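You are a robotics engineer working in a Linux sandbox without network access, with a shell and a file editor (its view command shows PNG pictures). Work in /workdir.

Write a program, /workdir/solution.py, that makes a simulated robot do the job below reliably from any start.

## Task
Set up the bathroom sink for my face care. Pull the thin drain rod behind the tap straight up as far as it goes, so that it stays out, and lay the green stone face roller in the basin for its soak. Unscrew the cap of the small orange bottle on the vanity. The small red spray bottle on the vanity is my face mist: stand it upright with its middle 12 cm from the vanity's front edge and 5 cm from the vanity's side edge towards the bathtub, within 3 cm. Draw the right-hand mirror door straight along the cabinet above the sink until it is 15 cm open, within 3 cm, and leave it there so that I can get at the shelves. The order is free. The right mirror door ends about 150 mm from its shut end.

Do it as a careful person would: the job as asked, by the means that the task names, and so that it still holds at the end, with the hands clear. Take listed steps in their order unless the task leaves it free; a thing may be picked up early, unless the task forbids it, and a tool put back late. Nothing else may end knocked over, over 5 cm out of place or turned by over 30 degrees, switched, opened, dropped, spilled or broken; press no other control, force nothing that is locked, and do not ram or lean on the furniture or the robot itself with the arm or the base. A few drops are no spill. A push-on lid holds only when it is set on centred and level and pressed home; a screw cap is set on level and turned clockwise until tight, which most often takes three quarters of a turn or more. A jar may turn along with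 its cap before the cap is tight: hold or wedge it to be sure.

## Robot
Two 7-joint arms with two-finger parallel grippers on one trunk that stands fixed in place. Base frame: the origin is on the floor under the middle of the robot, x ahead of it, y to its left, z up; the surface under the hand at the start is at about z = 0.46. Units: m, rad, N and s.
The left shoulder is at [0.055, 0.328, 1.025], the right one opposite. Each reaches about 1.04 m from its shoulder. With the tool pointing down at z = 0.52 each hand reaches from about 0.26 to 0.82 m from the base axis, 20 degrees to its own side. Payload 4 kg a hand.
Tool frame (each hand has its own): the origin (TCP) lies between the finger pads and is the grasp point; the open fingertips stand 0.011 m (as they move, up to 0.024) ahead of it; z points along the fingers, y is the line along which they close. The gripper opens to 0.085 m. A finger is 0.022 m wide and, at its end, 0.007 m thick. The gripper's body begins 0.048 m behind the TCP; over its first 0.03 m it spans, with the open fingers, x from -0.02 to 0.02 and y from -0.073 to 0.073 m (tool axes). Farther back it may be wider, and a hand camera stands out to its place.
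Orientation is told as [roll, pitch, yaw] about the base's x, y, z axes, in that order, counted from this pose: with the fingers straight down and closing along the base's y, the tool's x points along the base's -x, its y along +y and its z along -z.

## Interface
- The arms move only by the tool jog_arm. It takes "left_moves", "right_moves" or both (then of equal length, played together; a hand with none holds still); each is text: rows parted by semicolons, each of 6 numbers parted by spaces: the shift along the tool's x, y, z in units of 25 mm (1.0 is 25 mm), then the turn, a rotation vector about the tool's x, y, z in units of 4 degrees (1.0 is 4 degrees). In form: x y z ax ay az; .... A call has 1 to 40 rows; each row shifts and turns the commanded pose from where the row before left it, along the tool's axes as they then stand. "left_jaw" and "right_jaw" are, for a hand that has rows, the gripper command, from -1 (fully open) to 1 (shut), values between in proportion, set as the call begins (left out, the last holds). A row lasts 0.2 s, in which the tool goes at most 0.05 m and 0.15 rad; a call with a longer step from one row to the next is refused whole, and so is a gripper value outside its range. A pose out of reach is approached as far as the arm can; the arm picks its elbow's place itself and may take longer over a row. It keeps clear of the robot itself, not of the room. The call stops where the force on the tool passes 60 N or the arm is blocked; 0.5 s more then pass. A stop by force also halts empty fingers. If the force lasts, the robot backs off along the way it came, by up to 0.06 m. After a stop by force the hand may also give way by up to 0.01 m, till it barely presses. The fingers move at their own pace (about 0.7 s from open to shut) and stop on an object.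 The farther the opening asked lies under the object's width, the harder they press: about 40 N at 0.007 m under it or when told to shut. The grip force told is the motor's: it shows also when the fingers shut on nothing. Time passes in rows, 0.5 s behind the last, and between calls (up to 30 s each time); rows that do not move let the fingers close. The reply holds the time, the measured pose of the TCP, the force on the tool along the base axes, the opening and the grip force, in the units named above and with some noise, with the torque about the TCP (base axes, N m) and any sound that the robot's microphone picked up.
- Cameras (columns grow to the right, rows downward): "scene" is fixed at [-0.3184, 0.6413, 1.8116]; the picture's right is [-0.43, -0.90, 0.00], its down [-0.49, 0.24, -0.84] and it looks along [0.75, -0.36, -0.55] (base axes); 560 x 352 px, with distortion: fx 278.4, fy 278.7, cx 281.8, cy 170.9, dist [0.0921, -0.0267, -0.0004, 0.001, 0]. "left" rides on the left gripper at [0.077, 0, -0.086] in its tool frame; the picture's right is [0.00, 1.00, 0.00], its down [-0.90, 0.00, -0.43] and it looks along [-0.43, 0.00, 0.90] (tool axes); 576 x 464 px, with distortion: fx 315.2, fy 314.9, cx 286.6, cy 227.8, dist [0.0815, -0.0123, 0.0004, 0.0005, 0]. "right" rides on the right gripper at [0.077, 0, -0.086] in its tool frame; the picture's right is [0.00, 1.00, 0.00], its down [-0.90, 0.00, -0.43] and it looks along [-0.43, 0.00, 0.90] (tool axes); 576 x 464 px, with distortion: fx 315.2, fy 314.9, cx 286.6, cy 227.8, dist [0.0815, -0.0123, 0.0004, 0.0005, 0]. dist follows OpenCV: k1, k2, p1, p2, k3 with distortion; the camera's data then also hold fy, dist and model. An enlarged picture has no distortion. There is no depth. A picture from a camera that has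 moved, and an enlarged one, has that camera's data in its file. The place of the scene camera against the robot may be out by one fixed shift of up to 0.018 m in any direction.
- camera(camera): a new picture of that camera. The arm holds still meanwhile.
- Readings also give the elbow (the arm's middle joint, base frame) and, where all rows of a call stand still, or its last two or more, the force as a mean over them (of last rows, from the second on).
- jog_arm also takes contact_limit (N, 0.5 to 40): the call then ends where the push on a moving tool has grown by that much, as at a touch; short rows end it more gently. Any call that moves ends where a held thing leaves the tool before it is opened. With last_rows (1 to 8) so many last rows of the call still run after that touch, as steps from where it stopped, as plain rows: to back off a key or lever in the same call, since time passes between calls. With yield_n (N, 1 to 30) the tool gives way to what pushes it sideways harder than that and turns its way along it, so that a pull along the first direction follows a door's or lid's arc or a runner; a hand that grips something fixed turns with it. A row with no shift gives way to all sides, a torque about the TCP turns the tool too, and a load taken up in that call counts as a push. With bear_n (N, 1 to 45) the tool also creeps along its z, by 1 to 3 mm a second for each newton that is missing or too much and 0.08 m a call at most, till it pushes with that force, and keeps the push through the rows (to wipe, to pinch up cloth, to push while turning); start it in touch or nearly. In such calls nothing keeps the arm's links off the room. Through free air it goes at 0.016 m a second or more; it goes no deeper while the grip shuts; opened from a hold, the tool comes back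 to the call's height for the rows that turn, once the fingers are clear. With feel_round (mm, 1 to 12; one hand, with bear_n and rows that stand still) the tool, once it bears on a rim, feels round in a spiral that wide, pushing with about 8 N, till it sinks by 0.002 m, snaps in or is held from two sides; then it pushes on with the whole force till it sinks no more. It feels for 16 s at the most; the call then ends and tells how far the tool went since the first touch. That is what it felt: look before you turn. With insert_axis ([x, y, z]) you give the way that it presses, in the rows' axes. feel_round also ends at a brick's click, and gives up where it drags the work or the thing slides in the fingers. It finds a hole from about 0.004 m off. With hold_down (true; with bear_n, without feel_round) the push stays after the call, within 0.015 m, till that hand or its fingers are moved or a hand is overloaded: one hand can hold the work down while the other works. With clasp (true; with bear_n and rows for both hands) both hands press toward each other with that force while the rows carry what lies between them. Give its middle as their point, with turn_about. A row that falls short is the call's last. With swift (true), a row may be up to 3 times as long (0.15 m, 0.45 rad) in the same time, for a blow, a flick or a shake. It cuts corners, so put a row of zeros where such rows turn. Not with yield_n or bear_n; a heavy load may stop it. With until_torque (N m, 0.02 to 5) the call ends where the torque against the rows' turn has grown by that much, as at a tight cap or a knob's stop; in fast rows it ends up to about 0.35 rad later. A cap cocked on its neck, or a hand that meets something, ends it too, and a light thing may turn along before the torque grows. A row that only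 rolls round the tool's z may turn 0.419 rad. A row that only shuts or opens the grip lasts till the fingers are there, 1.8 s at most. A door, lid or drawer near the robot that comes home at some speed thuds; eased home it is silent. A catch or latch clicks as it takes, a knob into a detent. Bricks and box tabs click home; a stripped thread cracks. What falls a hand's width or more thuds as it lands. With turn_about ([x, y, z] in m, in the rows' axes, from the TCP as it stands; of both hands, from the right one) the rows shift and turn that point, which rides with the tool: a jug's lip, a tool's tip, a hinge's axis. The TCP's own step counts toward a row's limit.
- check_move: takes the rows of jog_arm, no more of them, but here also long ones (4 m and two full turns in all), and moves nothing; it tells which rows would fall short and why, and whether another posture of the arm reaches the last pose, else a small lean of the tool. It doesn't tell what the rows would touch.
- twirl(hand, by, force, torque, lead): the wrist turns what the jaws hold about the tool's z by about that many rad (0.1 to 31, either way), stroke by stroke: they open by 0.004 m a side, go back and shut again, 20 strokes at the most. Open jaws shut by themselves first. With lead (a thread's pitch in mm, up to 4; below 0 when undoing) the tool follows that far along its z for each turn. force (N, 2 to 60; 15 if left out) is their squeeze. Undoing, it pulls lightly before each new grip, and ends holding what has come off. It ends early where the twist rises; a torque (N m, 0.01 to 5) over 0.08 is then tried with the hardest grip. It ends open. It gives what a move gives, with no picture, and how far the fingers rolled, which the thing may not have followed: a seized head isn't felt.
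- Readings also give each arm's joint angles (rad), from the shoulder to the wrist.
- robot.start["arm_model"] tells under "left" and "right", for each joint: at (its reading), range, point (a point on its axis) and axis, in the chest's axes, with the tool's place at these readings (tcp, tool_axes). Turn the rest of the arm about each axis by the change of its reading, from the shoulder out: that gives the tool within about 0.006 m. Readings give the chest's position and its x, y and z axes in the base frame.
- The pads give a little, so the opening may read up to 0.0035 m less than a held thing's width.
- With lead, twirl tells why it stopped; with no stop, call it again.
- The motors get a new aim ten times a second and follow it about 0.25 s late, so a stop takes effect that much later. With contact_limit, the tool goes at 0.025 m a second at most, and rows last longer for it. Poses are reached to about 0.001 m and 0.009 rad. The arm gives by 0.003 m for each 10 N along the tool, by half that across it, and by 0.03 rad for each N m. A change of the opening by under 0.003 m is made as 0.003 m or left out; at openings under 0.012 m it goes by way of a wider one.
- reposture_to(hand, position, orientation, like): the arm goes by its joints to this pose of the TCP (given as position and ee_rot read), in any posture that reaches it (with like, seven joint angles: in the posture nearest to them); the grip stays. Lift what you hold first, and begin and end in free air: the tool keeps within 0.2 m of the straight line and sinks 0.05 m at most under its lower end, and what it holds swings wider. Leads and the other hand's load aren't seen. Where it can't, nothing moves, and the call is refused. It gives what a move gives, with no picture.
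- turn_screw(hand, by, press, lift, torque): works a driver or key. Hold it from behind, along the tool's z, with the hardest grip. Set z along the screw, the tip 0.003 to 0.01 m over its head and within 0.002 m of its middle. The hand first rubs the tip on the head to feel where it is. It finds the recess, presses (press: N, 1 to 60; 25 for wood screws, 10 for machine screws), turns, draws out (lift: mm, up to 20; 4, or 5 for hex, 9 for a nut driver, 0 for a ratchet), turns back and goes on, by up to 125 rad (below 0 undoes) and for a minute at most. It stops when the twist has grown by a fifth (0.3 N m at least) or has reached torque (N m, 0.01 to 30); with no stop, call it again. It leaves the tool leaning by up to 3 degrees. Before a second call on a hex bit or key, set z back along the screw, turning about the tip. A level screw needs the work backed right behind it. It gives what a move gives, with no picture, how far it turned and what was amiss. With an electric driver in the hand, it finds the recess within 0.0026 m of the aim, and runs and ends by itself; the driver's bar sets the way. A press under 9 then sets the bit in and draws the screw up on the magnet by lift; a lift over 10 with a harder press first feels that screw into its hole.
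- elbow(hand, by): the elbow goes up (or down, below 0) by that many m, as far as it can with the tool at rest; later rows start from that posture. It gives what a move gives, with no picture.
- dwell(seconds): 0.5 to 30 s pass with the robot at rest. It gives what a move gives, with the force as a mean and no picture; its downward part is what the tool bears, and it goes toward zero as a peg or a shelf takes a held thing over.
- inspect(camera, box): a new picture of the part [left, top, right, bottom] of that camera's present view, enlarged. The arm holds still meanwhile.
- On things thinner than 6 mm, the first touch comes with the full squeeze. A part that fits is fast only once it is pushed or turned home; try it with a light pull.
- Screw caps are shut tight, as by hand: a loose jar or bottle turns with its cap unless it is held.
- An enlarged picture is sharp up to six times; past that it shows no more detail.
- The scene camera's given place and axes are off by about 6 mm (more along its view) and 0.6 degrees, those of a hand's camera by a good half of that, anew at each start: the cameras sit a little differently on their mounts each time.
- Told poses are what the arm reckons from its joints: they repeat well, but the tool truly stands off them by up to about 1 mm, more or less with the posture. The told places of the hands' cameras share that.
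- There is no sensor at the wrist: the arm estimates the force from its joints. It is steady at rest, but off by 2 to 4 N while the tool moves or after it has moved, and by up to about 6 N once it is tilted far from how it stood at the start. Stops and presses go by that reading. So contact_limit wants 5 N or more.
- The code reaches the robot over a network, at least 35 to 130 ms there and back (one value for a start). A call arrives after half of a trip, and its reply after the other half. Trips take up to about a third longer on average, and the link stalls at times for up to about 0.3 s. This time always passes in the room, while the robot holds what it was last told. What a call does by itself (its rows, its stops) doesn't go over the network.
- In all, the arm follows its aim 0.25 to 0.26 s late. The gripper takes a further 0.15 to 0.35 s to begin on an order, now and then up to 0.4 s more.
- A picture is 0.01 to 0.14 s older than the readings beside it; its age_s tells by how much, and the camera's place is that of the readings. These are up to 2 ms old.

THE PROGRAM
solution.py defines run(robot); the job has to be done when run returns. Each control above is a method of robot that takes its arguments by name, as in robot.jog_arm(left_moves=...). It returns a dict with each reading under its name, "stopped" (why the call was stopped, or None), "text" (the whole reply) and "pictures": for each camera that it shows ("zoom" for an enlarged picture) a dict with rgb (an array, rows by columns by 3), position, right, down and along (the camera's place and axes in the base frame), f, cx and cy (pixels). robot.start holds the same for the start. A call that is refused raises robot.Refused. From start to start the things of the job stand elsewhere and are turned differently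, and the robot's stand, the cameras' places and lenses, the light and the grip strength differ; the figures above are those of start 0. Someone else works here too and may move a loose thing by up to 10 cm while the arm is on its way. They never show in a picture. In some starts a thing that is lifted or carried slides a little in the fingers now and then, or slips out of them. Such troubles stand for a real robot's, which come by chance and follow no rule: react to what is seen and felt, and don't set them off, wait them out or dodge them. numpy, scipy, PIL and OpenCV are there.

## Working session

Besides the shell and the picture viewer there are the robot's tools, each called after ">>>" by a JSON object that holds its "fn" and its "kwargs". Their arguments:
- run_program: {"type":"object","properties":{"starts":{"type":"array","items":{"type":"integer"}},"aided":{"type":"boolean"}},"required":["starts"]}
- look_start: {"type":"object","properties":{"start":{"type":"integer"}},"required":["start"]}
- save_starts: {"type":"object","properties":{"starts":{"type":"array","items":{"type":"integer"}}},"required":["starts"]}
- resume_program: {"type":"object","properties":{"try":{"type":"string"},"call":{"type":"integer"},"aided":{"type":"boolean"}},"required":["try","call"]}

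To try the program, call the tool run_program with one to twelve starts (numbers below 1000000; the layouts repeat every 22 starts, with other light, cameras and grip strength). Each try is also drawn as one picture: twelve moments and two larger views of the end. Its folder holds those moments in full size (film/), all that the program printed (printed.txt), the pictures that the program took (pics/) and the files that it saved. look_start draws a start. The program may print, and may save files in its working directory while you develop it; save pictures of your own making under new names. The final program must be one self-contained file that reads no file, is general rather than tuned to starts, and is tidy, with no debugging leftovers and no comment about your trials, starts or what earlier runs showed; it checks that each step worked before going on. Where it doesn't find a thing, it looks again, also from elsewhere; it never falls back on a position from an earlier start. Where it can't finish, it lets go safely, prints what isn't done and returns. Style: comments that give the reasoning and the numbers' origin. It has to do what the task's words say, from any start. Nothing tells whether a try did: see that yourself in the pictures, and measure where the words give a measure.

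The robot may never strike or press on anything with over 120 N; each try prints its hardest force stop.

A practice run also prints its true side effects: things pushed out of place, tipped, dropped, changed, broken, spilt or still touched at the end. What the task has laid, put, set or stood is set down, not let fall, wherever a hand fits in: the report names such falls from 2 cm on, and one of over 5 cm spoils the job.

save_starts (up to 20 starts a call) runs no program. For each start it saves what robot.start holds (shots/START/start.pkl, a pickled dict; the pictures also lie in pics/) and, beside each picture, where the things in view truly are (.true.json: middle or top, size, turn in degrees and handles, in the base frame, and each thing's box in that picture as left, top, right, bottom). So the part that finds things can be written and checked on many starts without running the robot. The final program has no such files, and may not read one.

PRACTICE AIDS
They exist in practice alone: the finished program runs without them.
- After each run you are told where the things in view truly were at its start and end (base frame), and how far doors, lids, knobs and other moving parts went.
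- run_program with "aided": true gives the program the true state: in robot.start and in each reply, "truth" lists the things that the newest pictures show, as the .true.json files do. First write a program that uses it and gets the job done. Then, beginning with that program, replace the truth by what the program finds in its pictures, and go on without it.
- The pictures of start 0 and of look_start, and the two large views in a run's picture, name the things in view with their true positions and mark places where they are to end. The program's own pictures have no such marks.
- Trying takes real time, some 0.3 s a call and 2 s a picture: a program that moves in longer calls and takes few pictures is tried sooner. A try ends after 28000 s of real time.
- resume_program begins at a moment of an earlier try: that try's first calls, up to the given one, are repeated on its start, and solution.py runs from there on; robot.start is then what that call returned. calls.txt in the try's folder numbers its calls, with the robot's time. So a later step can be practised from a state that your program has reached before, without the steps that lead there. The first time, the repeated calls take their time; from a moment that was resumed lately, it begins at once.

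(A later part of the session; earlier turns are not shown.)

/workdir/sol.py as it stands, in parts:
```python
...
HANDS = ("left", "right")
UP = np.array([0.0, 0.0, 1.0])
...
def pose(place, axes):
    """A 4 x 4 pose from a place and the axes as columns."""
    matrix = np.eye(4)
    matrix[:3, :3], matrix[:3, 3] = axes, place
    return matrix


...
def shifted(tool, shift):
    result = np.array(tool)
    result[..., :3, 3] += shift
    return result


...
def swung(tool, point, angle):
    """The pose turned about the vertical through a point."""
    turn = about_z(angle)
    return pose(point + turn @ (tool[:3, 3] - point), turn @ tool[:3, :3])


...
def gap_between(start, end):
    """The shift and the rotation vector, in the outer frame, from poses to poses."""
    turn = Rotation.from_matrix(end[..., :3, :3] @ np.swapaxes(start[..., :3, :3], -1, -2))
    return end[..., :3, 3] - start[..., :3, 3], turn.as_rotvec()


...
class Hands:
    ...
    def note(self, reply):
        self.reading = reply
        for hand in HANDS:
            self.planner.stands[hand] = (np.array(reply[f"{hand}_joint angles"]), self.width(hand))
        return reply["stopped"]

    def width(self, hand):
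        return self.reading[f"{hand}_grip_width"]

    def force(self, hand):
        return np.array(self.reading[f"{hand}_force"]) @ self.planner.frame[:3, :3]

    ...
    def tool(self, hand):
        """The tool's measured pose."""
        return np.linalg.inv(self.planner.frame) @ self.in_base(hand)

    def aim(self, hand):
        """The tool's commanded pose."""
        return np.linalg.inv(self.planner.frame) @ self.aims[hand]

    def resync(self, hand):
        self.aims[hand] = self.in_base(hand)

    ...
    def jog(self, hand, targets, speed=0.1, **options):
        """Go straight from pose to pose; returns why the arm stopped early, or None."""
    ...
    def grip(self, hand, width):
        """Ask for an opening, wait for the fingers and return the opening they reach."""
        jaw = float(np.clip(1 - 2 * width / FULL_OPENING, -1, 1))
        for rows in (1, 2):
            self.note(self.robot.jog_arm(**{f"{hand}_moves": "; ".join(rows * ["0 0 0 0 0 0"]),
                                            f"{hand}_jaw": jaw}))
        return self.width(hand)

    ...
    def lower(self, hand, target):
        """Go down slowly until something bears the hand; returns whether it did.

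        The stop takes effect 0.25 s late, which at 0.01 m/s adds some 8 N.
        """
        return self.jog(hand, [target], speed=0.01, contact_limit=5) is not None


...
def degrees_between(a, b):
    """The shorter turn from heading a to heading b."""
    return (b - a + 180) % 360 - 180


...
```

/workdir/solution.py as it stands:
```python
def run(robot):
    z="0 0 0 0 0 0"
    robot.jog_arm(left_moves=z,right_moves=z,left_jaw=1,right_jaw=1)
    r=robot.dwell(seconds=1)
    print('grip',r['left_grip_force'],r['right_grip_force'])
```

>>> {"fn": "run_program", "kwargs": {"starts": [14,3,11,0,1,6,2,4]}}

```text
start 14: the program ran to its end; ended at 3 s after 2 calls; force stops 0; side effects: faucet rod was not taken as far as it goes; picture: runs/018_start14/film.png
truly, at the start (base frame, m): jade face roller middle [0.145, -0.641, 0.838], turned 4.0 degrees; bathroom sink top [0.408, -0.646, 0.706], turned -45.0 degrees; right mirror door middle [0.478, -0.805, 1.505], slid to 0.0 (shut 0.0, open 0.27); travel shower gel middle [0.199, -0.796, 0.869], turned -31.0 degrees; face mist bottle middle [0.644, -0.482, 0.87], turned -115.0 degrees; vanity far corner top [0.513, -0.364, 0.829], turned -45.0 degrees; hand soap pump middle [0.631, -0.557, 0.997], slid to -0.0 (shut 0.0, open 0.014); face mist spray button middle [0.644, -0.482, 0.919], slid to -0.0 (shut 0.0, open 0.005); body lotion pump middle [0.717, -0.553, 1.047], slid to -0.0 (shut 0.0, open 0.014); hand soap bottle middle [0.641, -0.556, 0.899], turned -85.0 degrees
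truly, at the end (base frame, m): jade face roller middle [0.145, -0.641, 0.838], turned 4.0 degrees; bathroom sink top [0.408, -0.646, 0.706], turned -45.0 degrees; right mirror door middle [0.478, -0.805, 1.505], slid to 0.0 (shut 0.0, open 0.27); travel shower gel middle [0.199, -0.796, 0.869], turned -31.0 degrees; face mist bottle middle [0.644, -0.482, 0.87], turned -115.0 degrees; vanity far corner top [0.513, -0.364, 0.829], turned -45.0 degrees; hand soap pump middle [0.631, -0.557, 0.997], slid to -0.0 (shut 0.0, open 0.014); body lotion pump middle [0.717, -0.553, 1.047], slid to -0.0 (shut 0.0, open 0.014); hand soap bottle middle [0.641, -0.556, 0.899], turned -85.0 degrees
truly, parts that move: right mirror door slides from 0 (shut) to 270 (open) mm: 0 at the start, 0 to 0 on the way, 0 at the end; hand soap pump slides from 0 (shut) to 14 (open) mm: -0 at the start, -0 to -0 on the way, -0 at the end; face mist spray button slides from 0 (shut) to 5 (open) mm: -0 at the start, -0 to -0 on the way, -0 at the end; body lotion pump slides from 0 (shut) to 14 (open) mm: -0 at the start, -0 to -0 on the way, -0 at the end
grip 18.9 19.0

start 3: the program ran to its end; ended at 3 s after 2 calls; force stops 0; side effects: faucet rod was not taken as far as it goes; picture: runs/018_start3/film.png
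truly, at the start (base frame, m): pop-up drain rod middle [0.796, 0.445, 0.879], slid to -0.0 (shut 0.0, open 0.02); jade face roller middle [0.43, 0.237, 0.838], turned 90.0 degrees; bathroom sink top [0.595, 0.432, 0.706], turned 0.0 degrees; right mirror door middle [0.757, 0.369, 1.505], slid to 0.0 (shut 0.0, open 0.27); travel shower gel middle [0.5, 0.16, 0.869], turned 90.0 degrees; face mist bottle middle [0.646, 0.715, 0.87], turned -70.0 degrees; vanity far corner top [0.47, 0.705, 0.829], turned 0.0 degrees; travel shower gel cap middle [0.5, 0.16, 0.907], turned 90.0 degrees; air freshener can middle [0.676, -0.268, 1.305], turned -89.0 degrees; hand sanitizer bottle middle [0.699, -0.352, 1.283], turned -80.0 degrees; mousse can middle [0.677, -0.201, 1.3], turned -101.0 degrees; hair dryer middle [0.688, -0.386, 1.005], turned -90.0 degrees; body lotion bottle middle [0.697, -0.441, 1.293], turned -80.0 degrees; foot balm tube middle [0.674, -0.539, 1.282], turned -77.0 degrees; fuchsia lipstick cap middle [0.685, -0.1, 1.02], turned 0.0 degrees; fuchsia lipstick middle [0.685, -0.1, 0.995], turned 0.0 degrees
truly, at the end (base frame, m): pop-up drain rod middle [0.796, 0.445, 0.879], slid to -0.0 (shut 0.0, open 0.02); jade face roller middle [0.43, 0.237, 0.838], turned 90.0 degrees; bathroom sink top [0.595, 0.432, 0.706], turned 0.0 degrees; right mirror door middle [0.757, 0.369, 1.505], slid to 0.0 (shut 0.0, open 0.27); travel shower gel middle [0.5, 0.16, 0.869], turned 90.0 degrees; face mist bottle middle [0.646, 0.715, 0.87], turned -70.0 degrees; vanity far corner top [0.47, 0.705, 0.829], turned 0.0 degrees; travel shower gel cap middle [0.5, 0.16, 0.907], turned 90.0 degrees; air freshener can middle [0.676, -0.268, 1.305], turned -89.0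 degrees; hand sanitizer bottle middle [0.699, -0.352, 1.283], turned -80.0 degrees; mousse can middle [0.677, -0.201, 1.3], turned -101.0 degrees; hair dryer middle [0.688, -0.386, 1.005], turned -90.0 degrees; body lotion bottle middle [0.697, -0.441, 1.293], turned -80.0 degrees; foot balm tube middle [0.674, -0.539, 1.282], turned -77.0 degrees; fuchsia lipstick cap middle [0.685, -0.1, 1.02], turned 0.0 degrees; fuchsia lipstick middle [0.685, -0.1, 0.995], turned 0.0 degrees
truly, parts that move: pop-up drain rod slides from 0 (shut) to 20 (open) mm: -0 at the start, -0 to -0 on the way, -0 at the end; right mirror door slides from 0 (shut) to 270 (open) mm: 0 at the start, 0 to 0 on the way, 0 at the end
grip 26.7 28.9

start 11: the program ran to its end; ended at 3 s after 2 calls; force stops 0; side effects: faucet rod was not taken as far as it goes; picture: runs/018_start11/film.png
truly, at the start (base frame, m): pop-up drain rod middle [0.846, 0.445, 0.879], slid to -0.0 (shut 0.0, open 0.02); jade face roller middle [0.48, 0.237, 0.838], turned 90.0 degrees; bathroom sink top [0.645, 0.432, 0.706], turned 0.0 degrees; right mirror door middle [0.807, 0.369, 1.505], slid to 0.0 (shut 0.0, open 0.27); travel shower gel middle [0.613, 0.14, 0.869], turned 175.0 degrees; face mist bottle middle [0.696, 0.715, 0.87], turned -70.0 degrees; vanity far corner top [0.52, 0.705, 0.829], turned 0.0 degrees; travel shower gel cap middle [0.613, 0.14, 0.907], turned 175.0 degrees; air freshener can middle [0.726, -0.268, 1.305], turned -89.0 degrees; mousse can middle [0.727, -0.201, 1.3], turned -101.0 degrees; body lotion bottle middle [0.747, -0.441, 1.293], turned -80.0 degrees; hair dryer middle [0.738, -0.386, 1.005], turned -90.0 degrees; foot balm tube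 middle [0.724, -0.539, 1.282], turned -77.0 degrees; fuchsia lipstick cap middle [0.735, -0.1, 1.02], turned 0.0 degrees
truly, at the end (base frame, m): pop-up drain rod middle [0.846, 0.445, 0.879], slid to -0.0 (shut 0.0, open 0.02); jade face roller middle [0.48, 0.237, 0.838], turned 90.0 degrees; bathroom sink top [0.645, 0.432, 0.706], turned 0.0 degrees; right mirror door middle [0.807, 0.369, 1.505], slid to 0.0 (shut 0.0, open 0.27); travel shower gel middle [0.613, 0.14, 0.869], turned 175.0 degrees; face mist bottle middle [0.696, 0.715, 0.87], turned -70.0 degrees; vanity far corner top [0.52, 0.705, 0.829], turned 0.0 degrees; travel shower gel cap middle [0.613, 0.14, 0.907], turned 175.0 degrees; air freshener can middle [0.726, -0.268, 1.305], turned -89.0 degrees; mousse can middle [0.727, -0.201, 1.3], turned -101.0 degrees; body lotion bottle middle [0.747, -0.441, 1.293], turned -80.0 degrees; hair dryer middle [0.738, -0.386, 1.005], turned -90.0 degrees; foot balm tube middle [0.724, -0.539, 1.282], turned -77.0 degrees; fuchsia lipstick cap middle [0.735, -0.1, 1.02], turned 0.0 degrees
truly, parts that move: pop-up drain rod slides from 0 (shut) to 20 (open) mm: -0 at the start, -0 to -0 on the way, -0 at the end; right mirror door slides from 0 (shut) to 270 (open) mm: 0 at the start, 0 to 0 on the way, 0 at the end
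grip 29.3 29.2

start 0: the program ran to its end; ended at 3 s after 2 calls; force stops 0; side effects: faucet rod was not taken as far as it goes; picture: runs/018_start0/film.png
truly, at the start (base frame, m): pop-up drain rod middle [0.746, 0.445, 0.879], slid to -0.0 (shut 0.0, open 0.02); jade face roller middle [0.375, 0.263, 0.838], turned 77.0 degrees; bathroom sink top [0.545, 0.432, 0.706], turned 0.0 degrees; right mirror door middle [0.707, 0.369, 1.505], slid to 0.0 (shut 0.0, open 0.27); travel shower gel middle [0.5, 0.155, 0.869], turned 23.0 degrees; face mist bottle middle [0.596, 0.715, 0.87], turned -70.0 degrees; vanity far corner top [0.42, 0.705, 0.829], turned 0.0 degrees; hair dryer switch middle [0.627, -0.343, 1.021], slid to 0.0 (shut 0.0, open 0.018); travel shower gel cap middle [0.5, 0.155, 0.907], turned 23.0 degrees; hand sanitizer bottle middle [0.649, -0.352, 1.283], turned -80.0 degrees; air freshener can middle [0.626, -0.268, 1.305], turned -89.0 degrees; hair dryer middle [0.638, -0.386, 1.005], turned -90.0 degrees; body lotion bottle middle [0.647, -0.441, 1.293], turned -80.0 degrees; mousse can middle [0.627, -0.201, 1.3], turned -101.0 degrees; foot balm tube middle [0.624, -0.539, 1.282], turned -77.0 degrees; hand sanitizer pump middle [0.642, -0.354, 1.378], slid to -0.0 (shut 0.0, open 0.014)
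truly, at the end (base frame, m): pop-up drain rod middle [0.746, 0.445, 0.879], slid to -0.0 (shut 0.0, open 0.02); jade face roller middle [0.375, 0.263, 0.838], turned 77.0 degrees; bathroom sink top [0.545, 0.432, 0.706], turned 0.0 degrees; right mirror door middle [0.707, 0.369, 1.505], slid to 0.0 (shut 0.0, open 0.27); travel shower gel middle [0.5, 0.155, 0.869], turned 23.0 degrees; face mist bottle middle [0.596, 0.715, 0.87], turned -70.0 degrees; vanity far corner top [0.42, 0.705, 0.829], turned 0.0 degrees; hair dryer switch middle [0.627, -0.343, 1.021], slid to 0.0 (shut 0.0, open 0.018); travel shower gel cap middle [0.5, 0.155, 0.907], turned 23.0 degrees; hand sanitizer bottle middle [0.649, -0.352, 1.283], turned -80.0 degrees; air freshener can middle [0.626, -0.268, 1.305], turned -89.0 degrees; hair dryer middle [0.638, -0.386, 1.005], turned -90.0 degrees; body lotion bottle middle [0.647, -0.441, 1.293], turned -80.0 degrees; mousse can middle [0.627, -0.201, 1.3], turned -101.0 degrees; foot balm tube middle [0.624, -0.539, 1.282], turned -77.0 degrees; hand sanitizer pump middle [0.642, -0.354, 1.378], slid to -0.0 (shut 0.0, open 0.014)
truly, parts that move: pop-up drain rod slides from 0 (shut) to 20 (open) mm: -0 at the start, -0 to -0 on the way, -0 at the end; right mirror door slides from 0 (shut) to 270 (open) mm: 0 at the start, 0 to 0 on the way, 0 at the end; hair dryer switch slides from 0 (shut) to 18 (open) mm: 0 at the start, 0 to 0 on the way, 0 at the end; hand sanitizer pump slides from 0 (shut) to 14 (open) mm: -0 at the start, -0 to -0 on the way, -0 at the end
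grip 32.3 29.7

start 1: the program ran to its end; ended at 3 s after 2 calls; force stops 0; side effects: faucet rod was not taken as far as it goes; picture: runs/018_start1/film.png
truly, at the start (base frame, m): pop-up drain rod middle [0.849, 0.489, 0.879], slid to -0.0 (shut 0.0, open 0.02); jade face roller middle [0.738, 0.083, 0.838], turned 135.0 degrees; bathroom sink top [0.716, 0.337, 0.706], turned 45.0 degrees; right mirror door middle [0.875, 0.407, 1.505], slid to 0.0 (shut 0.0, open 0.27); travel shower gel middle [0.866, 0.117, 0.869], turned 96.0 degrees; face mist bottle middle [0.552, 0.573, 0.87], turned -25.0 degrees; vanity far corner top [0.435, 0.442, 0.829], turned 45.0 degrees; hand soap pump middle [0.627, 0.561, 0.997], slid to -0.0 (shut 0.0, open 0.014); face mist spray button middle [0.552, 0.573, 0.919], slid to -0.0 (shut 0.0, open 0.005); body lotion pump middle [0.623, 0.646, 1.047], slid to -0.0 (shut 0.0, open 0.014); hand soap bottle middle [0.626, 0.57, 0.899], turned 5.0 degrees
truly, at the end (base frame, m): pop-up drain rod middle [0.849, 0.489, 0.879], slid to -0.0 (shut 0.0, open 0.02); jade face roller middle [0.738, 0.083, 0.838], turned 135.0 degrees; bathroom sink top [0.716, 0.337, 0.706], turned 45.0 degrees; right mirror door middle [0.875, 0.407, 1.505], slid to 0.0 (shut 0.0, open 0.27); travel shower gel middle [0.866, 0.117, 0.869], turned 96.0 degrees; face mist bottle middle [0.552, 0.573, 0.87], turned -25.0 degrees; vanity far corner top [0.435, 0.442, 0.829], turned 45.0 degrees; hand soap pump middle [0.627, 0.561, 0.997], slid to -0.0 (shut 0.0, open 0.014); face mist spray button middle [0.552, 0.573, 0.919], slid to -0.0 (shut 0.0, open 0.005); body lotion pump middle [0.623, 0.646, 1.047], slid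 to -0.0 (shut 0.0, open 0.014); hand soap bottle middle [0.626, 0.57, 0.899], turned 5.0 degrees
truly, parts that move: pop-up drain rod slides from 0 (shut) to 20 (open) mm: -0 at the start, -0 to -0 on the way, -0 at the end; right mirror door slides from 0 (shut) to 270 (open) mm: 0 at the start, 0 to 0 on the way, 0 at the end; hand soap pump slides from 0 (shut) to 14 (open) mm: -0 at the start, -0 to -0 on the way, -0 at the end; face mist spray button slides from 0 (shut) to 5 (open) mm: -0 at the start, -0 to -0 on the way, -0 at the end; body lotion pump slides from 0 (shut) to 14 (open) mm: -0 at the start, -0 to -0 on the way, -0 at the end
grip 20.0 21.6

start 6: the program ran to its end; ended at 3 s after 2 calls; force stops 0; side effects: faucet rod was not taken as far as it goes; picture: runs/018_start6/film.png
truly, at the start (base frame, m): jade face roller middle [0.596, 0.224, 0.838], turned 135.0 degrees; bathroom sink top [0.575, 0.479, 0.706], turned 45.0 degrees; right mirror door middle [0.734, 0.549, 1.505], slid to 0.0 (shut 0.0, open 0.27); travel shower gel middle [0.677, 0.25, 0.869], turned -77.0 degrees; face mist bottle middle [0.411, 0.715, 0.87], turned -25.0 degrees; vanity far corner top [0.293, 0.583, 0.829], turned 45.0 degrees; shower curtain middle [0.269, 0.918, 1.027], its own corners [[0.141, 0.832, 0.2], [0.402, 1.036, 0.193], [0.341, 1.069, 1.85], [0.17, 0.898, 1.85]], 4% lying open; face mist spray button middle [0.411, 0.715, 0.919], slid to -0.0 (shut 0.0, open 0.005); hand soap pump middle [0.486, 0.702, 0.997], slid to -0.0 (shut 0.0, open 0.014); body lotion pump middle [0.482, 0.788, 1.047], slid to -0.0 (shut 0.0, open 0.014); hand soap bottle middle [0.485, 0.711, 0.899], turned 5.0 degrees; body lotion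 bottle middle [0.486, 0.793, 0.924], turned -40.0 degrees
truly, at the end (base frame, m): jade face roller middle [0.596, 0.224, 0.838], turned 135.0 degrees; bathroom sink top [0.575, 0.479, 0.706], turned 45.0 degrees; right mirror door middle [0.734, 0.549, 1.505], slid to 0.0 (shut 0.0, open 0.27); travel shower gel middle [0.677, 0.25, 0.869], turned -77.0 degrees; face mist bottle middle [0.411, 0.715, 0.87], turned -25.0 degrees; vanity far corner top [0.293, 0.583, 0.829], turned 45.0 degrees; shower curtain middle [0.269, 0.918, 1.027], its own corners [[0.141, 0.832, 0.2], [0.402, 1.036, 0.193], [0.341, 1.069, 1.85], [0.17, 0.898, 1.85]], 4% lying open; face mist spray button middle [0.411, 0.715, 0.919], slid to -0.0 (shut 0.0, open 0.005); hand soap pump middle [0.486, 0.702, 0.997], slid to -0.0 (shut 0.0, open 0.014); body lotion pump middle [0.482, 0.788, 1.047], slid to -0.0 (shut 0.0, open 0.014); hand soap bottle middle [0.485, 0.711, 0.899], turned 5.0 degrees; body lotion bottle middle [0.486, 0.793, 0.924], turned -40.0 degrees
truly, parts that move: right mirror door slides from 0 (shut) to 270 (open) mm: 0 at the start, 0 to 0 on the way, 0 at the end; face mist spray button slides from 0 (shut) to 5 (open) mm: -0 at the start, -0 to -0 on the way, -0 at the end; hand soap pump slides from 0 (shut) to 14 (open) mm: -0 at the start, -0 to -0 on the way, -0 at the end; body lotion pump slides from 0 (shut) to 14 (open) mm: -0 at the start, -0 to -0 on the way, -0 at the end
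grip 15.5 21.5

start 2: the program ran to its end; ended at 3 s after 2 calls; force stops 0; side effects: faucet rod was not taken as far as it goes; picture: runs/018_start2/film.png
truly, at the start (base frame, m): pop-up drain rod middle [0.746, 0.445, 0.879], slid to -0.0 (shut 0.0, open 0.02); jade face roller middle [0.381, 0.261, 0.838], turned -80.0 degrees; bathroom sink top [0.545, 0.432, 0.706], turned 0.0 degrees; right mirror door middle [0.707, 0.369, 1.505], slid to 0.0 (shut 0.0, open 0.27); travel shower gel middle [0.463, 0.16, 0.869], turned -40.0 degrees; face mist bottle middle [0.596, 0.715, 0.87], turned -70.0 degrees; vanity far corner top [0.42, 0.705, 0.829], turned 0.0 degrees; hair dryer switch middle [0.627, -0.343, 1.021], slid to 0.0 (shut 0.0, open 0.018); travel shower gel cap middle [0.463, 0.16, 0.907], turned -40.0 degrees; air freshener can middle [0.626, -0.268, 1.305], turned -89.0 degrees; hair dryer middle [0.638, -0.386, 1.005], turned -90.0 degrees; body lotion bottle middle [0.647, -0.441, 1.293], turned -80.0 degrees; mousse can middle [0.627, -0.201, 1.3], turned -101.0 degrees; fuchsia lipstick cap middle [0.635, -0.1, 1.02], turned 0.0 degrees; water spray trigger middle [0.673, 0.185, 0.96], turned to -0.0 degrees (shut 0.0, open 22.0); beard wash pump middle [0.733, 0.275, 0.997], slid to -0.0 (shut 0.0, open 0.014)
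truly, at the end (base frame, m): pop-up drain rod middle [0.746, 0.445, 0.879], slid to -0.0 (shut 0.0, open 0.02); jade face roller middle [0.381, 0.261, 0.838], turned -80.0 degrees; bathroom sink top [0.545, 0.432, 0.706], turned 0.0 degrees; right mirror door middle [0.707, 0.369, 1.505], slid to 0.0 (shut 0.0, open 0.27); travel shower gel middle [0.463, 0.16, 0.869], turned -40.0 degrees; face mist bottle middle [0.596, 0.715, 0.87], turned -70.0 degrees; vanity far corner top [0.42, 0.705, 0.829], turned 0.0 degrees; hair dryer switch middle [0.627, -0.343, 1.021], slid to 0.0 (shut 0.0, open 0.018); travel shower gel cap middle [0.463, 0.16, 0.907], turned -40.0 degrees; air freshener can middle [0.626, -0.268, 1.305], turned -89.0 degrees; hair dryer middle [0.638, -0.386, 1.005], turned -90.0 degrees; body lotion bottle middle [0.647, -0.441, 1.293], turned -80.0 degrees; mousse can middle [0.627, -0.201, 1.3], turned -101.0 degrees; fuchsia lipstick cap middle [0.635, -0.1, 1.02], turned 0.0 degrees; water spray trigger middle [0.673, 0.185, 0.96], turned to -0.0 degrees (shut 0.0, open 22.0); fuchsia lipstick middle [0.635, -0.1, 0.995], turned 0.0 degrees
truly, parts that move: pop-up drain rod slides from 0 (shut) to 20 (open) mm: -0 at the start, -0 to -0 on the way, -0 at the end; right mirror door slides from 0 (shut) to 270 (open) mm: 0 at the start, 0 to 0 on the way, 0 at the end; hair dryer switch slides from 0 (shut) to 18 (open) mm: 0 at the start, 0 to 0 on the way, 0 at the end; water spray trigger turns from 0 (shut) to 22 (open) degrees: -0 at the start, -0 to -0 on the way, -0 at the end; beard wash pump slides from 0 (shut) to 14 (open) mm: -0 at the start, -0 to -0 on the way, -0 at the end
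grip 23.0 15.1

start 4: the program ran to its end; ended at 3 s after 2 calls; force stops 0; side effects: faucet rod was not taken as far as it goes; picture: runs/018_start4/film.png
truly, at the start (base frame, m): pop-up drain rod middle [0.701, -0.637, 0.879], slid to -0.0 (shut 0.0, open 0.02); jade face roller middle [0.295, -0.525, 0.838], turned 45.0 degrees; bathroom sink top [0.549, -0.504, 0.706], turned -45.0 degrees; right mirror door middle [0.619, -0.663, 1.505], slid to 0.0 (shut 0.0, open 0.27); travel shower gel middle [0.304, -0.602, 0.869], turned -145.0 degrees; face mist bottle middle [0.786, -0.34, 0.87], turned -115.0 degrees; vanity far corner top [0.654, -0.223, 0.829], turned -45.0 degrees; travel shower gel cap middle [0.304, -0.602, 0.907], turned -145.0 degrees; coil hair tie middle [0.26, -0.889, 0.974], turned 35.0 degrees; perfume bottle middle [0.301, -0.916, 1.247], turned -135.0 degrees; fuchsia lipstick cap middle [0.237, -0.944, 1.02], turned -45.0 degrees; hair dryer cord middle [0.29, -0.896, 0.927]; curling iron switch middle [0.323, -0.807, 0.866], slid to 0.0 (shut 0.0, open 0.012); glass ring dish middle [0.311, -0.94, 0.985], turned -45.0 degrees; water spray trigger middle [0.466, -0.769, 0.96], turned to -0.0 degrees (shut 0.0, open 22.0); mousse can middle [0.16, -1.01, 1.3], turned -146.0 degrees
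truly, at the end (base frame, m): jade face roller middle [0.295, -0.525, 0.838], turned 45.0 degrees; bathroom sink top [0.549, -0.504, 0.706], turned -45.0 degrees; right mirror door middle [0.619, -0.663, 1.505], slid to 0.0 (shut 0.0, open 0.27); travel shower gel middle [0.304, -0.602, 0.869], turned -145.0 degrees; face mist bottle middle [0.786, -0.34, 0.87], turned -115.0 degrees; vanity far corner top [0.654, -0.223, 0.829], turned -45.0 degrees; travel shower gel cap middle [0.304, -0.602, 0.907], turned -145.0 degrees; coil hair tie middle [0.26, -0.889, 0.974], turned 35.0 degrees; perfume bottle middle [0.301, -0.916, 1.247], turned -135.0 degrees; fuchsia lipstick cap middle [0.237, -0.944, 1.02], turned -45.0 degrees; hair dryer cord middle [0.29, -0.896, 0.927]; curling iron switch middle [0.323, -0.807, 0.866], slid to 0.0 (shut 0.0, open 0.012); glass ring dish middle [0.311, -0.94, 0.985], turned -45.0 degrees; mousse can middle [0.16, -1.01, 1.3], turned -146.0 degrees; curling iron middle [0.367, -0.85, 0.843], turned -45.0 degrees; bead bracelet middle [0.273, -0.825, 1.497], turned -45.0 degrees
truly, parts that move: pop-up drain rod slides from 0 (shut) to 20 (open) mm: -0 at the start, -0 to -0 on the way, -0 at the end; right mirror door slides from 0 (shut) to 270 (open) mm: 0 at the start, 0 to 0 on the way, 0 at the end; curling iron switch slides from 0 (shut) to 12 (open) mm: 0 at the start, 0 to 0 on the way, 0 at the end; water spray trigger turns from 0 (shut) to 22 (open) degrees: -0 at the start, -0 to -0 on the way, -0 at the end
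grip 25.2 24.3
```

```bash
cd /workdir
cat > x_head.py <<'E'
np.set_printoptions(precision=4,suppress=True,linewidth=200)
class P:
    frame=np.eye(4);stands={}
class H(Hands):
    def __init__(s,robot):
        s.robot=robot;s.planner=P();s.aims={};s.note(robot.start)
        for h in HANDS:s.resync(h)
    def state(s,tag=''):
        r=s.reading;t=s.robot.camera(camera=s.holder).get('truth') or []
        g=[(x['name'][-3:],x['centre'],x['yaw'],x['tilt']) for x in t if 'gel' in x['name']]
        T,Hd=s.turner,s.holder
        print(tag,'T',r[T+'_torque'],r[Hd+'_torque'],'F',r[T+'_force'],'w',r[T+'_grip_width'],r[T+'_grip_force'],g,(r['stopped'] or '')[:60])
        s.g=g;return len(g)==2 and abs(degrees_between(g[0][2],g[1][2]))>3
def rot(tool,point,vec):
    R=Rotation.from_rotvec(vec).as_matrix();return pose(point+R@(tool[:3,3]-point),R@tool[:3,:3])
E
cat > x_run.py <<'E'
def run(robot):
    h=H(robot);h.turner,h.holder='right','left';T='right'
    h.state('start');g0=h.aim(T);c=np.array([0.1343,-0.6395,0.907]);
    def reset(g):
        h.grip(T,0.035);h.jog(T,[g]);h.grip(T,0.0)
    def turn(g,a=0.5,n=8,**o): return h.jog(T,[swung(g,c,a*k/n) for k in range(1,n+1)],**o)
    for lim in (0.35,0.45,0.55):
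        turn(g0,0.5,20,until_torque=lim)
        if h.state(f'until {lim}'):return
        reset(g0)
    g=shifted(g0,-0.003*UP);reset(g);turn(g)
    if h.state('deeper'):return
    reset(g0)
    h.note(robot.jog_arm(right_moves="0 0 0 0 0 -6;0 0 0 0 0 -6"))
    if h.state('fast'):return
    h.resync(T)
    for deg in (3,6,10):
        reset(g0);g=rot(g0,c,g0[:3,0]*np.radians(deg));h.jog(T,[g]);h.state(f'cocked {deg}');turn(g)
        if h.state(' turned'):return
    for deg in (10,20):
        g=rot(g0,c,g0[:3,1]*np.radians(deg));reset(g);turn(g)
        if h.state(f'leaned about y {deg}'):return
    reset(g0)
E
cat sol.py x_head.py x_run.py > solution.py
```

```text
(no output)
```

>>> {"fn": "resume_program", "kwargs": {"try": "015_start14", "call": 230, "aided": true}}

```text
start 14: the program ran to its end; ended at 447 s after 82 calls; force stops 0; side effects: travel shower gel is still touched; travel shower gel/cap is still touched; picture: runs/019_start14/film.png
truly, at the start (base frame, m): jade face roller middle [0.145, -0.641, 0.838], turned 4.0 degrees; bathroom sink top [0.408, -0.646, 0.706], turned -45.0 degrees; right mirror door middle [0.478, -0.805, 1.505], slid to 0.0 (shut 0.0, open 0.27); travel shower gel middle [0.199, -0.796, 0.869], turned -31.0 degrees; face mist bottle middle [0.644, -0.482, 0.87], turned -115.0 degrees; vanity far corner top [0.513, -0.364, 0.829], turned -45.0 degrees; hand soap pump middle [0.631, -0.557, 0.997], slid to -0.0 (shut 0.0, open 0.014); face mist spray button middle [0.644, -0.482, 0.919], slid to -0.0 (shut 0.0, open 0.005); body lotion pump middle [0.717, -0.553, 1.047], slid to -0.0 (shut 0.0, open 0.014); hand soap bottle middle [0.641, -0.556, 0.899], turned -85.0 degrees
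truly, at the end (base frame, m): jade face roller middle [0.452, -0.631, 0.722], turned -122.0 degrees; bathroom sink top [0.408, -0.646, 0.706], turned -45.0 degrees; right mirror door middle [0.583, -0.699, 1.505], slid to 0.1493 (shut 0.0, open 0.27); travel shower gel middle [0.133, -0.639, 0.87], turned -32.0 degrees; face mist bottle middle [0.644, -0.482, 0.87], turned -115.0 degrees; vanity far corner top [0.513, -0.364, 0.829], turned -45.0 degrees; travel shower gel cap middle [0.132, -0.64, 0.907], turned -32.0 degrees; sink stopper middle [0.421, -0.658, 0.705], slid to 0.006 (shut 0.0, open 0.006); curling iron cord middle [0.242, -0.942, 0.719]; water spray bottle middle [0.353, -0.928, 0.917], turned -120.0 degrees; beard wash pump middle [0.43, -0.889, 0.997], slid to -0.0 (shut 0.0, open 0.014); cold sink handle middle [0.493, -0.799, 0.888], turned to 0.0 degrees (shut 0.0, open 70.0); hair dryer cord middle [0.149, -1.038, 0.927]; beard wash bottle middle [0.433, -0.896, 0.899], turned -155.0 degrees
truly, parts that move: right mirror door slides from 0 (shut) to 270 (open) mm: 0 at the start, 0 to 149.3 on the way, 149.3 at the end; hand soap pump slides from 0 (shut) to 14 (open) mm: -0 at the start, -0 to -0 on the way, -0 at the end; face mist spray button slides from 0 (shut) to 5 (open) mm: -0 at the start, -0 to -0 on the way, -0 at the end; body lotion pump slides from 0 (shut) to 14 (open) mm: -0 at the start, -0 to -0 on the way, -0 at the end; sink stopper slides from 0 (shut) to 6 (open) mm: 6 at the start, 6 to 6 on the way, 6 at the end; beard wash pump slides from 0 (shut) to 14 (open) mm: -0 at the start, -0 to -0 on the way, -0 at the end; cold sink handle turns from 0 (shut) to 70 (open) degrees: 0 at the start, 0 to 0 on the way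, 0 at the end; curling iron clamp turns from 0 (shut) to 20 (open) degrees: -0 at the start, -0 to -0 on the way, -0 at the end
 [0.04, -0.39, 0.02] [-0.22, 0.17, 0.17] F [-1.1, 0.0, 1.5] w 0.0228 23.0 [('gel', [0.134, -0.638, 0.87], -31.0, 0), ('cap', [0.134, -0.638, 0.907], -31.0, 0)] 
until 0.35 T [0.24, -0.18, -0.16] [-0.37, 0.09, 0.13] F [0.6, -0.7, 0.9] w 0.0228 22.8 [('gel', [0.134, -0.639, 0.87], -31.0, 0), ('cap', [0.134, -0.639, 0.907], -31.0, 0)] stopped in row 20 (right hand): the torque grew by the amoun
until 0.45 T [-0.03, -0.2, 0.02] [-0.18, 0.15, 0.03] F [-1.6, 1.0, 1.1] w 0.0228 23.4 [('gel', [0.135, -0.639, 0.87], -31.0, 0), ('cap', [0.134, -0.639, 0.907], -31.0, 0)] stopped in row 15 (right hand): the torque grew by the amoun
until 0.55 T [-0.01, -0.21, -0.36] [-0.3, 0.08, 0.2] F [-0.1, -0.2, 0.8] w 0.0228 22.6 [('gel', [0.135, -0.64, 0.87], -30.0, 0), ('cap', [0.135, -0.64, 0.907], -30.0, 0)] 
deeper T [-0.11, -0.18, -0.26] [-0.12, 0.1, 0.38] F [1.2, 0.9, 1.1] w 0.0228 22.9 [('gel', [0.134, -0.64, 0.87], -30.0, 0), ('cap', [0.134, -0.64, 0.907], -30.0, 0)] 
fast T [0.18, 0.0, -0.17] [-0.05, 0.05, 0.26] F [2.4, 0.7, -0.4] w 0.0232 22.7 [('gel', [0.134, -0.64, 0.87], -31.0, 0), ('cap', [0.134, -0.64, 0.908], -30.0, 0)] 
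cocked 3 T [0.06, 0.06, 0.01] [-0.02, -0.06, 0.22] F [-0.5, 0.3, -0.4] w 0.0228 22.1 [('gel', [0.135, -0.64, 0.87], -31.0, 1), ('cap', [0.134, -0.64, 0.907], -31.0, 1)] 
 turned T [0.14, 0.0, -0.27] [-0.11, 0.07, 0.16] F [1.0, -0.7, 0.0] w 0.0228 22.8 [('gel', [0.134, -0.64, 0.87], -31.0, 1), ('cap', [0.134, -0.64, 0.907], -30.0, 1)] 
cocked 6 T [0.11, 0.18, 0.03] [0.14, -0.18, -0.06] F [1.1, -1.1, 0.9] w 0.0228 22.7 [('gel', [0.135, -0.64, 0.87], -31.0, 1), ('cap', [0.134, -0.64, 0.908], -31.0, 1)] 
 turned T [-0.05, 0.1, -0.22] [0.17, -0.11, 0.33] F [1.8, -0.5, 1.3] w 0.0232 22.8 [('gel', [0.133, -0.64, 0.87], -31.0, 1), ('cap', [0.133, -0.64, 0.907], -30.0, 1)] 
cocked 10 T [0.19, 0.08, -0.13] [-0.39, -0.15, 0.32] F [2.4, -2.3, 0.3] w 0.0236 22.7 [('gel', [0.134, -0.64, 0.87], -32.0, 2), ('cap', [0.132, -0.64, 0.908], -32.0, 3)] 
 turned T [0.02, 0.09, -0.3] [-0.2, -0.23, 0.35] F [3.4, -2.1, 0.9] w 0.0236 22.6 [('gel', [0.133, -0.64, 0.87], -31.0, 2), ('cap', [0.132, -0.64, 0.908], -31.0, 2)] 
leaned about y 10 T [0.37, -0.18, -0.24] [-0.09, 0.15, 0.12] F [2.3, -2.2, -0.1] w 0.0228 22.1 [('gel', [0.133, -0.64, 0.87], -32.0, 1), ('cap', [0.133, -0.64, 0.908], -31.0, 1)] 
leaned about y 20 T [0.21, -0.34, -0.18] [-0.3, 0.12, 0.1] F [2.5, -2.8, 0.7] w 0.0228 23.3 [('gel', [0.133, -0.64, 0.87], -32.0, 1), ('cap', [0.133, -0.64, 0.907], -31.0, 1)]
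```

```bash
cd /workdir && grep -n -B3 twirl runs/015_start11/calls.txt; cat > x_run.py <<'E'
def run(robot):
    h=H(robot);h.turner,h.holder='left','right';T='left'
    h.state('start');g0=h.aim(T);c=np.array(h.g[1][1])
    def reset(g):
        h.grip(T,0.035);h.jog(T,[g]);h.grip(T,0.0)
    def turn(g,a=0.5,n=8,**o): return h.jog(T,[swung(g,c,a*k/n) for k in range(1,n+1)],**o)
    for k in range(1,16):
        h.jog(T,[swung(g0,g0[:3,3],0.012*k)])
        h.state('%d %.3f'%(k,gap_between(g0,h.tool(T))[1][2]))
    for k in range(1,6):
        h.jog(T,[swung(g0,g0[:3,3],0.18+0.15*k)])
        h.state('%d %.3f'%(k,gap_between(g0,h.tool(T))[1][2]))
E
cat sol.py x_head.py x_run.py > solution.py
```

```text
155-155 269.9 s jog_arm
156-156 271.4 s jog_arm
157-157 272.5 s jog_arm
158:158 314.7 s twirl
```

>>> {"fn": "resume_program", "kwargs": {"try": "015_start11", "call": 157, "aided": true}}

```text
start 11: the program ran to its end; ended at 297 s after 41 calls; force stops 0; side effects: travel shower gel is still touched; travel shower gel/cap is still touched; picture: runs/020_start11/film.png
truly, at the start (base frame, m): pop-up drain rod middle [0.846, 0.445, 0.879], slid to -0.0 (shut 0.0, open 0.02); jade face roller middle [0.48, 0.237, 0.838], turned 90.0 degrees; bathroom sink top [0.645, 0.432, 0.706], turned 0.0 degrees; right mirror door middle [0.807, 0.369, 1.505], slid to 0.0 (shut 0.0, open 0.27); travel shower gel middle [0.613, 0.14, 0.869], turned 175.0 degrees; face mist bottle middle [0.696, 0.715, 0.87], turned -70.0 degrees; vanity far corner top [0.52, 0.705, 0.829], turned 0.0 degrees; travel shower gel cap middle [0.613, 0.14, 0.907], turned 175.0 degrees; air freshener can middle [0.726, -0.268, 1.305], turned -89.0 degrees; mousse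 can middle [0.727, -0.201, 1.3], turned -101.0 degrees; body lotion bottle middle [0.747, -0.441, 1.293], turned -80.0 degrees; hair dryer middle [0.738, -0.386, 1.005], turned -90.0 degrees; foot balm tube middle [0.724, -0.539, 1.282], turned -77.0 degrees; fuchsia lipstick cap middle [0.735, -0.1, 1.02], turned 0.0 degrees
truly, at the end (base frame, m): pop-up drain rod middle [0.846, 0.445, 0.899], slid to 0.02 (shut 0.0, open 0.02); jade face roller middle [0.626, 0.429, 0.718], turned 91.0 degrees; bathroom sink top [0.645, 0.432, 0.706], turned 0.0 degrees; right mirror door middle [0.807, 0.517, 1.505], slid to 0.1481 (shut 0.0, open 0.27); travel shower gel middle [0.5, 0.197, 0.87], turned 173.0 degrees; face mist bottle middle [0.526, 0.702, 0.87], turned -71.0 degrees; vanity far corner top [0.52, 0.705, 0.829], turned 0.0 degrees; travel shower gel cap middle [0.5, 0.197, 0.908], turned -154.0 degrees; water spray trigger middle [0.773, 0.185, 0.96], turned to -0.0 degrees (shut 0.0, open 22.0); curling iron middle [0.761, 0.058, 0.843], turned 0.0 degrees; curling iron cord middle [0.737, 0.105, 0.719]; water spray bottle middle [0.806, 0.194, 0.917], turned -75.0 degrees; hair dryer cord middle [0.739, -0.028, 0.927]; curling iron clamp middle [0.808, 0.058, 0.861], turned to -0.0 degrees (shut 0.0, open 20.0); sink stopper middle [0.663, 0.432, 0.705], slid to 0.006 (shut 0.0, open 0.006); beard wash pump middle [0.833, 0.275, 0.997], slid to -0.0 (shut 0.0, open 0.014)
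truly, parts that move: pop-up drain rod slides from 0 (shut) to 20 (open) mm: -0 at the start, -0 to 20 on the way, 20 at the end; right mirror door slides from 0 (shut) to 270 (open) mm: 0 at the start, 0 to 148.1 on the way, 148.1 at the end; water spray trigger turns from 0 (shut) to 22 (open) degrees: -0 at the start, -0 to -0 on the way, -0 at the end; beard wash pump slides from 0 (shut) to 14 (open) mm: -0 at the start, -0 to -0 on the way, -0 at the end; cold sink handle turns from 0 (shut) to 70 (open) degrees: 0 at the start, 0 to 0 on the way, 0 at the end; left mirror door slides from 0 (shut) to 270 (open) mm: 0 at the start, 0 to 0 on the way, 0 at the end; hand soap pump slides from 0 (shut) to 14 (open) mm: -0 at the start, -0 to -0 on the way, -0 at the end; face mist spray button slides from 0 (shut) to 5 (open) mm: -0 at the start, -0 to -0 on the way, -0 at the end
1] [0.08, 0.2, 1.11] F [1.7, -0.2, 0.0] w 0.0227 36.8 [('gel', [0.503, 0.197, 0.87], 173.0, 0), ('cap', [0.502, 0.197, 0.907], 174.0, 0)] 
7 0.072 T [-0.09, -0.29, -0.31] [0.06, 0.21, 1.18] F [1.4, -0.8, 0.9] w 0.0227 36.6 [('gel', [0.502, 0.197, 0.87], 173.0, 0), ('cap', [0.502, 0.197, 0.907], 174.0, 0)] 
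8 0.085 T [-0.07, -0.5, -0.34] [0.07, 0.21, 1.16] F [-0.5, -0.1, 0.7] w 0.0227 36.6 [('gel', [0.503, 0.197, 0.87], 173.0, 0), ('cap', [0.502, 0.197, 0.907], 174.0, 0)] 
9 0.098 T [0.04, -0.27, -0.36] [0.11, 0.22, 1.34] F [1.8, -1.1, -1.2] w 0.0227 36.6 [('gel', [0.502, 0.197, 0.87], 173.0, 0), ('cap', [0.502, 0.197, 0.907], 174.0, 0)] 
10 0.111 T [-0.06, -0.08, -0.37] [0.18, 0.19, 1.05] F [3.4, -0.6, 0.5] w 0.0227 36.9 [('gel', [0.502, 0.197, 0.87], 173.0, 0), ('cap', [0.502, 0.197, 0.907], 174.0, 0)] 
11 0.120 T [-0.01, -0.14, -0.4] [0.23, 0.21, 1.09] F [1.4, -0.3, 0.8] w 0.0227 36.2 [('gel', [0.502, 0.197, 0.87], 173.0, 0), ('cap', [0.502, 0.197, 0.907], 174.0, 0)] 
12 0.134 T [-0.09, -0.06, -0.47] [0.16, 0.13, 1.21] F [3.4, -0.2, 0.1] w 0.0227 36.9 [('gel', [0.502, 0.197, 0.87], 173.0, 0), ('cap', [0.502, 0.198, 0.907], 174.0, 0)] 
13 0.149 T [-0.17, -0.2, -0.41] [0.07, 0.23, 1.21] F [1.5, -0.7, 0.5] w 0.0227 36.3 [('gel', [0.502, 0.198, 0.87], 173.0, 0), ('cap', [0.502, 0.198, 0.907], 174.0, 0)] 
14 0.159 T [-0.15, -0.22, -0.38] [-0.04, 0.14, 1.16] F [1.4, -1.0, 0.3] w 0.0227 36.5 [('gel', [0.502, 0.198, 0.87], 173.0, 0), ('cap', [0.502, 0.198, 0.907], 174.0, 0)] 
15 0.170 T [-0.38, -0.02, -0.34] [0.02, 0.09, 1.14] F [3.0, -0.5, 0.7] w 0.0227 36.6 [('gel', [0.502, 0.198, 0.87], 173.0, 0), ('cap', [0.502, 0.198, 0.907], 174.0, 0)] 
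1 0.321 T [-0.12, -0.07, -0.27] [-0.03, 0.18, 1.21] F [3.9, -1.0, 1.3] w 0.0224 36.8 [('gel', [0.501, 0.198, 0.87], 173.0, 0), ('cap', [0.501, 0.198, 0.907], 174.0, 0)] 
2 0.469 T [-0.13, -0.27, -0.51] [0.06, 0.19, 1.3] F [3.1, -0.6, -2.1] w 0.0224 36.2 [('gel', [0.501, 0.197, 0.87], 173.0, 0), ('cap', [0.501, 0.198, 0.907], 180.0, 0)] 
3 0.627 T [-0.21, -0.06, -0.35] [0.16, 0.21, 1.25] F [4.9, 1.1, 0.7] w 0.0224 36.4 [('gel', [0.501, 0.198, 0.87], 173.0, 0), ('cap', [0.5, 0.198, 0.908], -172.0, 1)] 
4 0.784 T [0.11, -0.43, -0.12] [0.13, 0.09, 0.93] F [5.2, 0.2, 2.1] w 0.0224 36.7 [('gel', [0.5, 0.198, 0.87], 173.0, 0), ('cap', [0.5, 0.198, 0.908], -162.0, 1)] 
5 0.932 T [0.07, -0.12, 0.04] [0.38, -0.03, 0.92] F [6.9, -0.2, 0.0] w 0.0224 36.7 [('gel', [0.5, 0.197, 0.87], 173.0, 1), ('cap', [0.5, 0.197, 0.908], -154.0, 1)]
```

```bash
cd /workdir && head -8 runs/020_start11/printed.txt | cut -c1-200; python3 -c "import mujoco" 2>&1
```

```text
start T [-0.01, -0.28, -0.01] [0.25, 0.18, 0.74] F [1.3, 0.5, -0.1] w 0.0224 36.1 [('gel', [0.502, 0.197, 0.87], 172.0, 0), ('cap', [0.502, 0.197, 0.907], 172.0, 0)] 
1 0.010 T [0.02, -0.22, -0.18] [0.25, 0.18, 0.88] F [1.5, 0.3, 0.0] w 0.0224 36.7 [('gel', [0.503, 0.197, 0.87], 172.0, 0), ('cap', [0.502, 0.197, 0.907], 173.0, 0)] 
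2 0.019 T [-0.05, -0.12, -0.26] [0.15, 0.17, 1.05] F [2.2, 1.3, -1.5] w 0.0224 36.7 [('gel', [0.502, 0.197, 0.87], 173.0, 0), ('cap', [0.502, 0.197, 0.907], 173.0, 0)] 
3 0.024 T [0.0, -0.21, -0.34] [0.15, 0.18, 1.15] F [1.0, 0.7, -1.6] w 0.0224 37.0 [('gel', [0.503, 0.197, 0.87], 173.0, 0), ('cap', [0.502, 0.197, 0.907], 173.0, 0)] 
4 0.037 T [0.0, -0.25, -0.3] [0.18, 0.19, 1.1] F [0.6, 0.8, -1.6] w 0.0224 36.5 [('gel', [0.503, 0.197, 0.87], 173.0, 0), ('cap', [0.502, 0.197, 0.907], 174.0, 0)] 
5 0.054 T [-0.12, -0.02, -0.25] [0.07, 0.2, 1.11] F [3.0, 0.4, -0.1] w 0.0227 37.0 [('gel', [0.502, 0.197, 0.87], 173.0, 0), ('cap', [0.502, 0.197, 0.907], 174.0, 0)] 
6 0.061 T [-0.02, -0.16, -0.21] [0.08, 0.2, 1.11] F [1.7, -0.2, 0.0] w 0.0227 36.8 [('gel', [0.503, 0.197, 0.87], 173.0, 0), ('cap', [0.502, 0.197, 0.907], 174.0, 0)] 
7 0.072 T [-0.09, -0.29, -0.31] [0.06, 0.21, 1.18] F [1.4, -0.8, 0.9] w 0.0227 36.6 [('gel', [0.502, 0.197, 0.87], 173.0, 0), ('cap', [0.502, 0.197, 0.907], 174.0, 0)] 
```

```bash
cd /workdir && cat > x_run.py <<'E'
def run(robot):
    h=H(robot);h.turner,h.holder='right','left';T='right'
    g0=h.aim(T);c=np.array([0.1343,-0.6395,0.907]);
    h.grip(T,0.035);g=shifted(g0,0.009*UP);h.jog(T,[g]);h.grip(T,0.0);print(h.force(T))
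    for k in range(1,9):
        h.jog(T,[shifted(g,-0.002*k*UP)],speed=0.02);print(k,'dz %.4f'%(h.tool(T)[2,3]-g[2,3]),h.force(T),h.width(T))
    h.grip(T,0.035);g=pose(np.r_[c[:2],0.915+0.024+0.005],g0[:3,:3]);h.jog(T,[shifted(g0,0.02*UP),g])
    h.grip(T,0.012);h.state('above')
    h.lower(T,shifted(g,-0.012*UP));h.state('touch')
    h.note(robot.jog_arm(right_moves="; ".join(10*["0 0 0 0 0 0"]),bear_n=45));h.state('bear')
    h.note(robot.jog_arm(right_moves="; ".join(10*["0 0 0 0 0 -1"]),bear_n=45))
    if h.state('turned'): return
    h.note(robot.jog_arm(right_moves="; ".join(10*["0 0 0 0 0 -2"]),bear_n=45))
    if h.state('turned'): return
E
cat sol.py x_head.py x_run.py > solution.py
```

```text
(no output)
```

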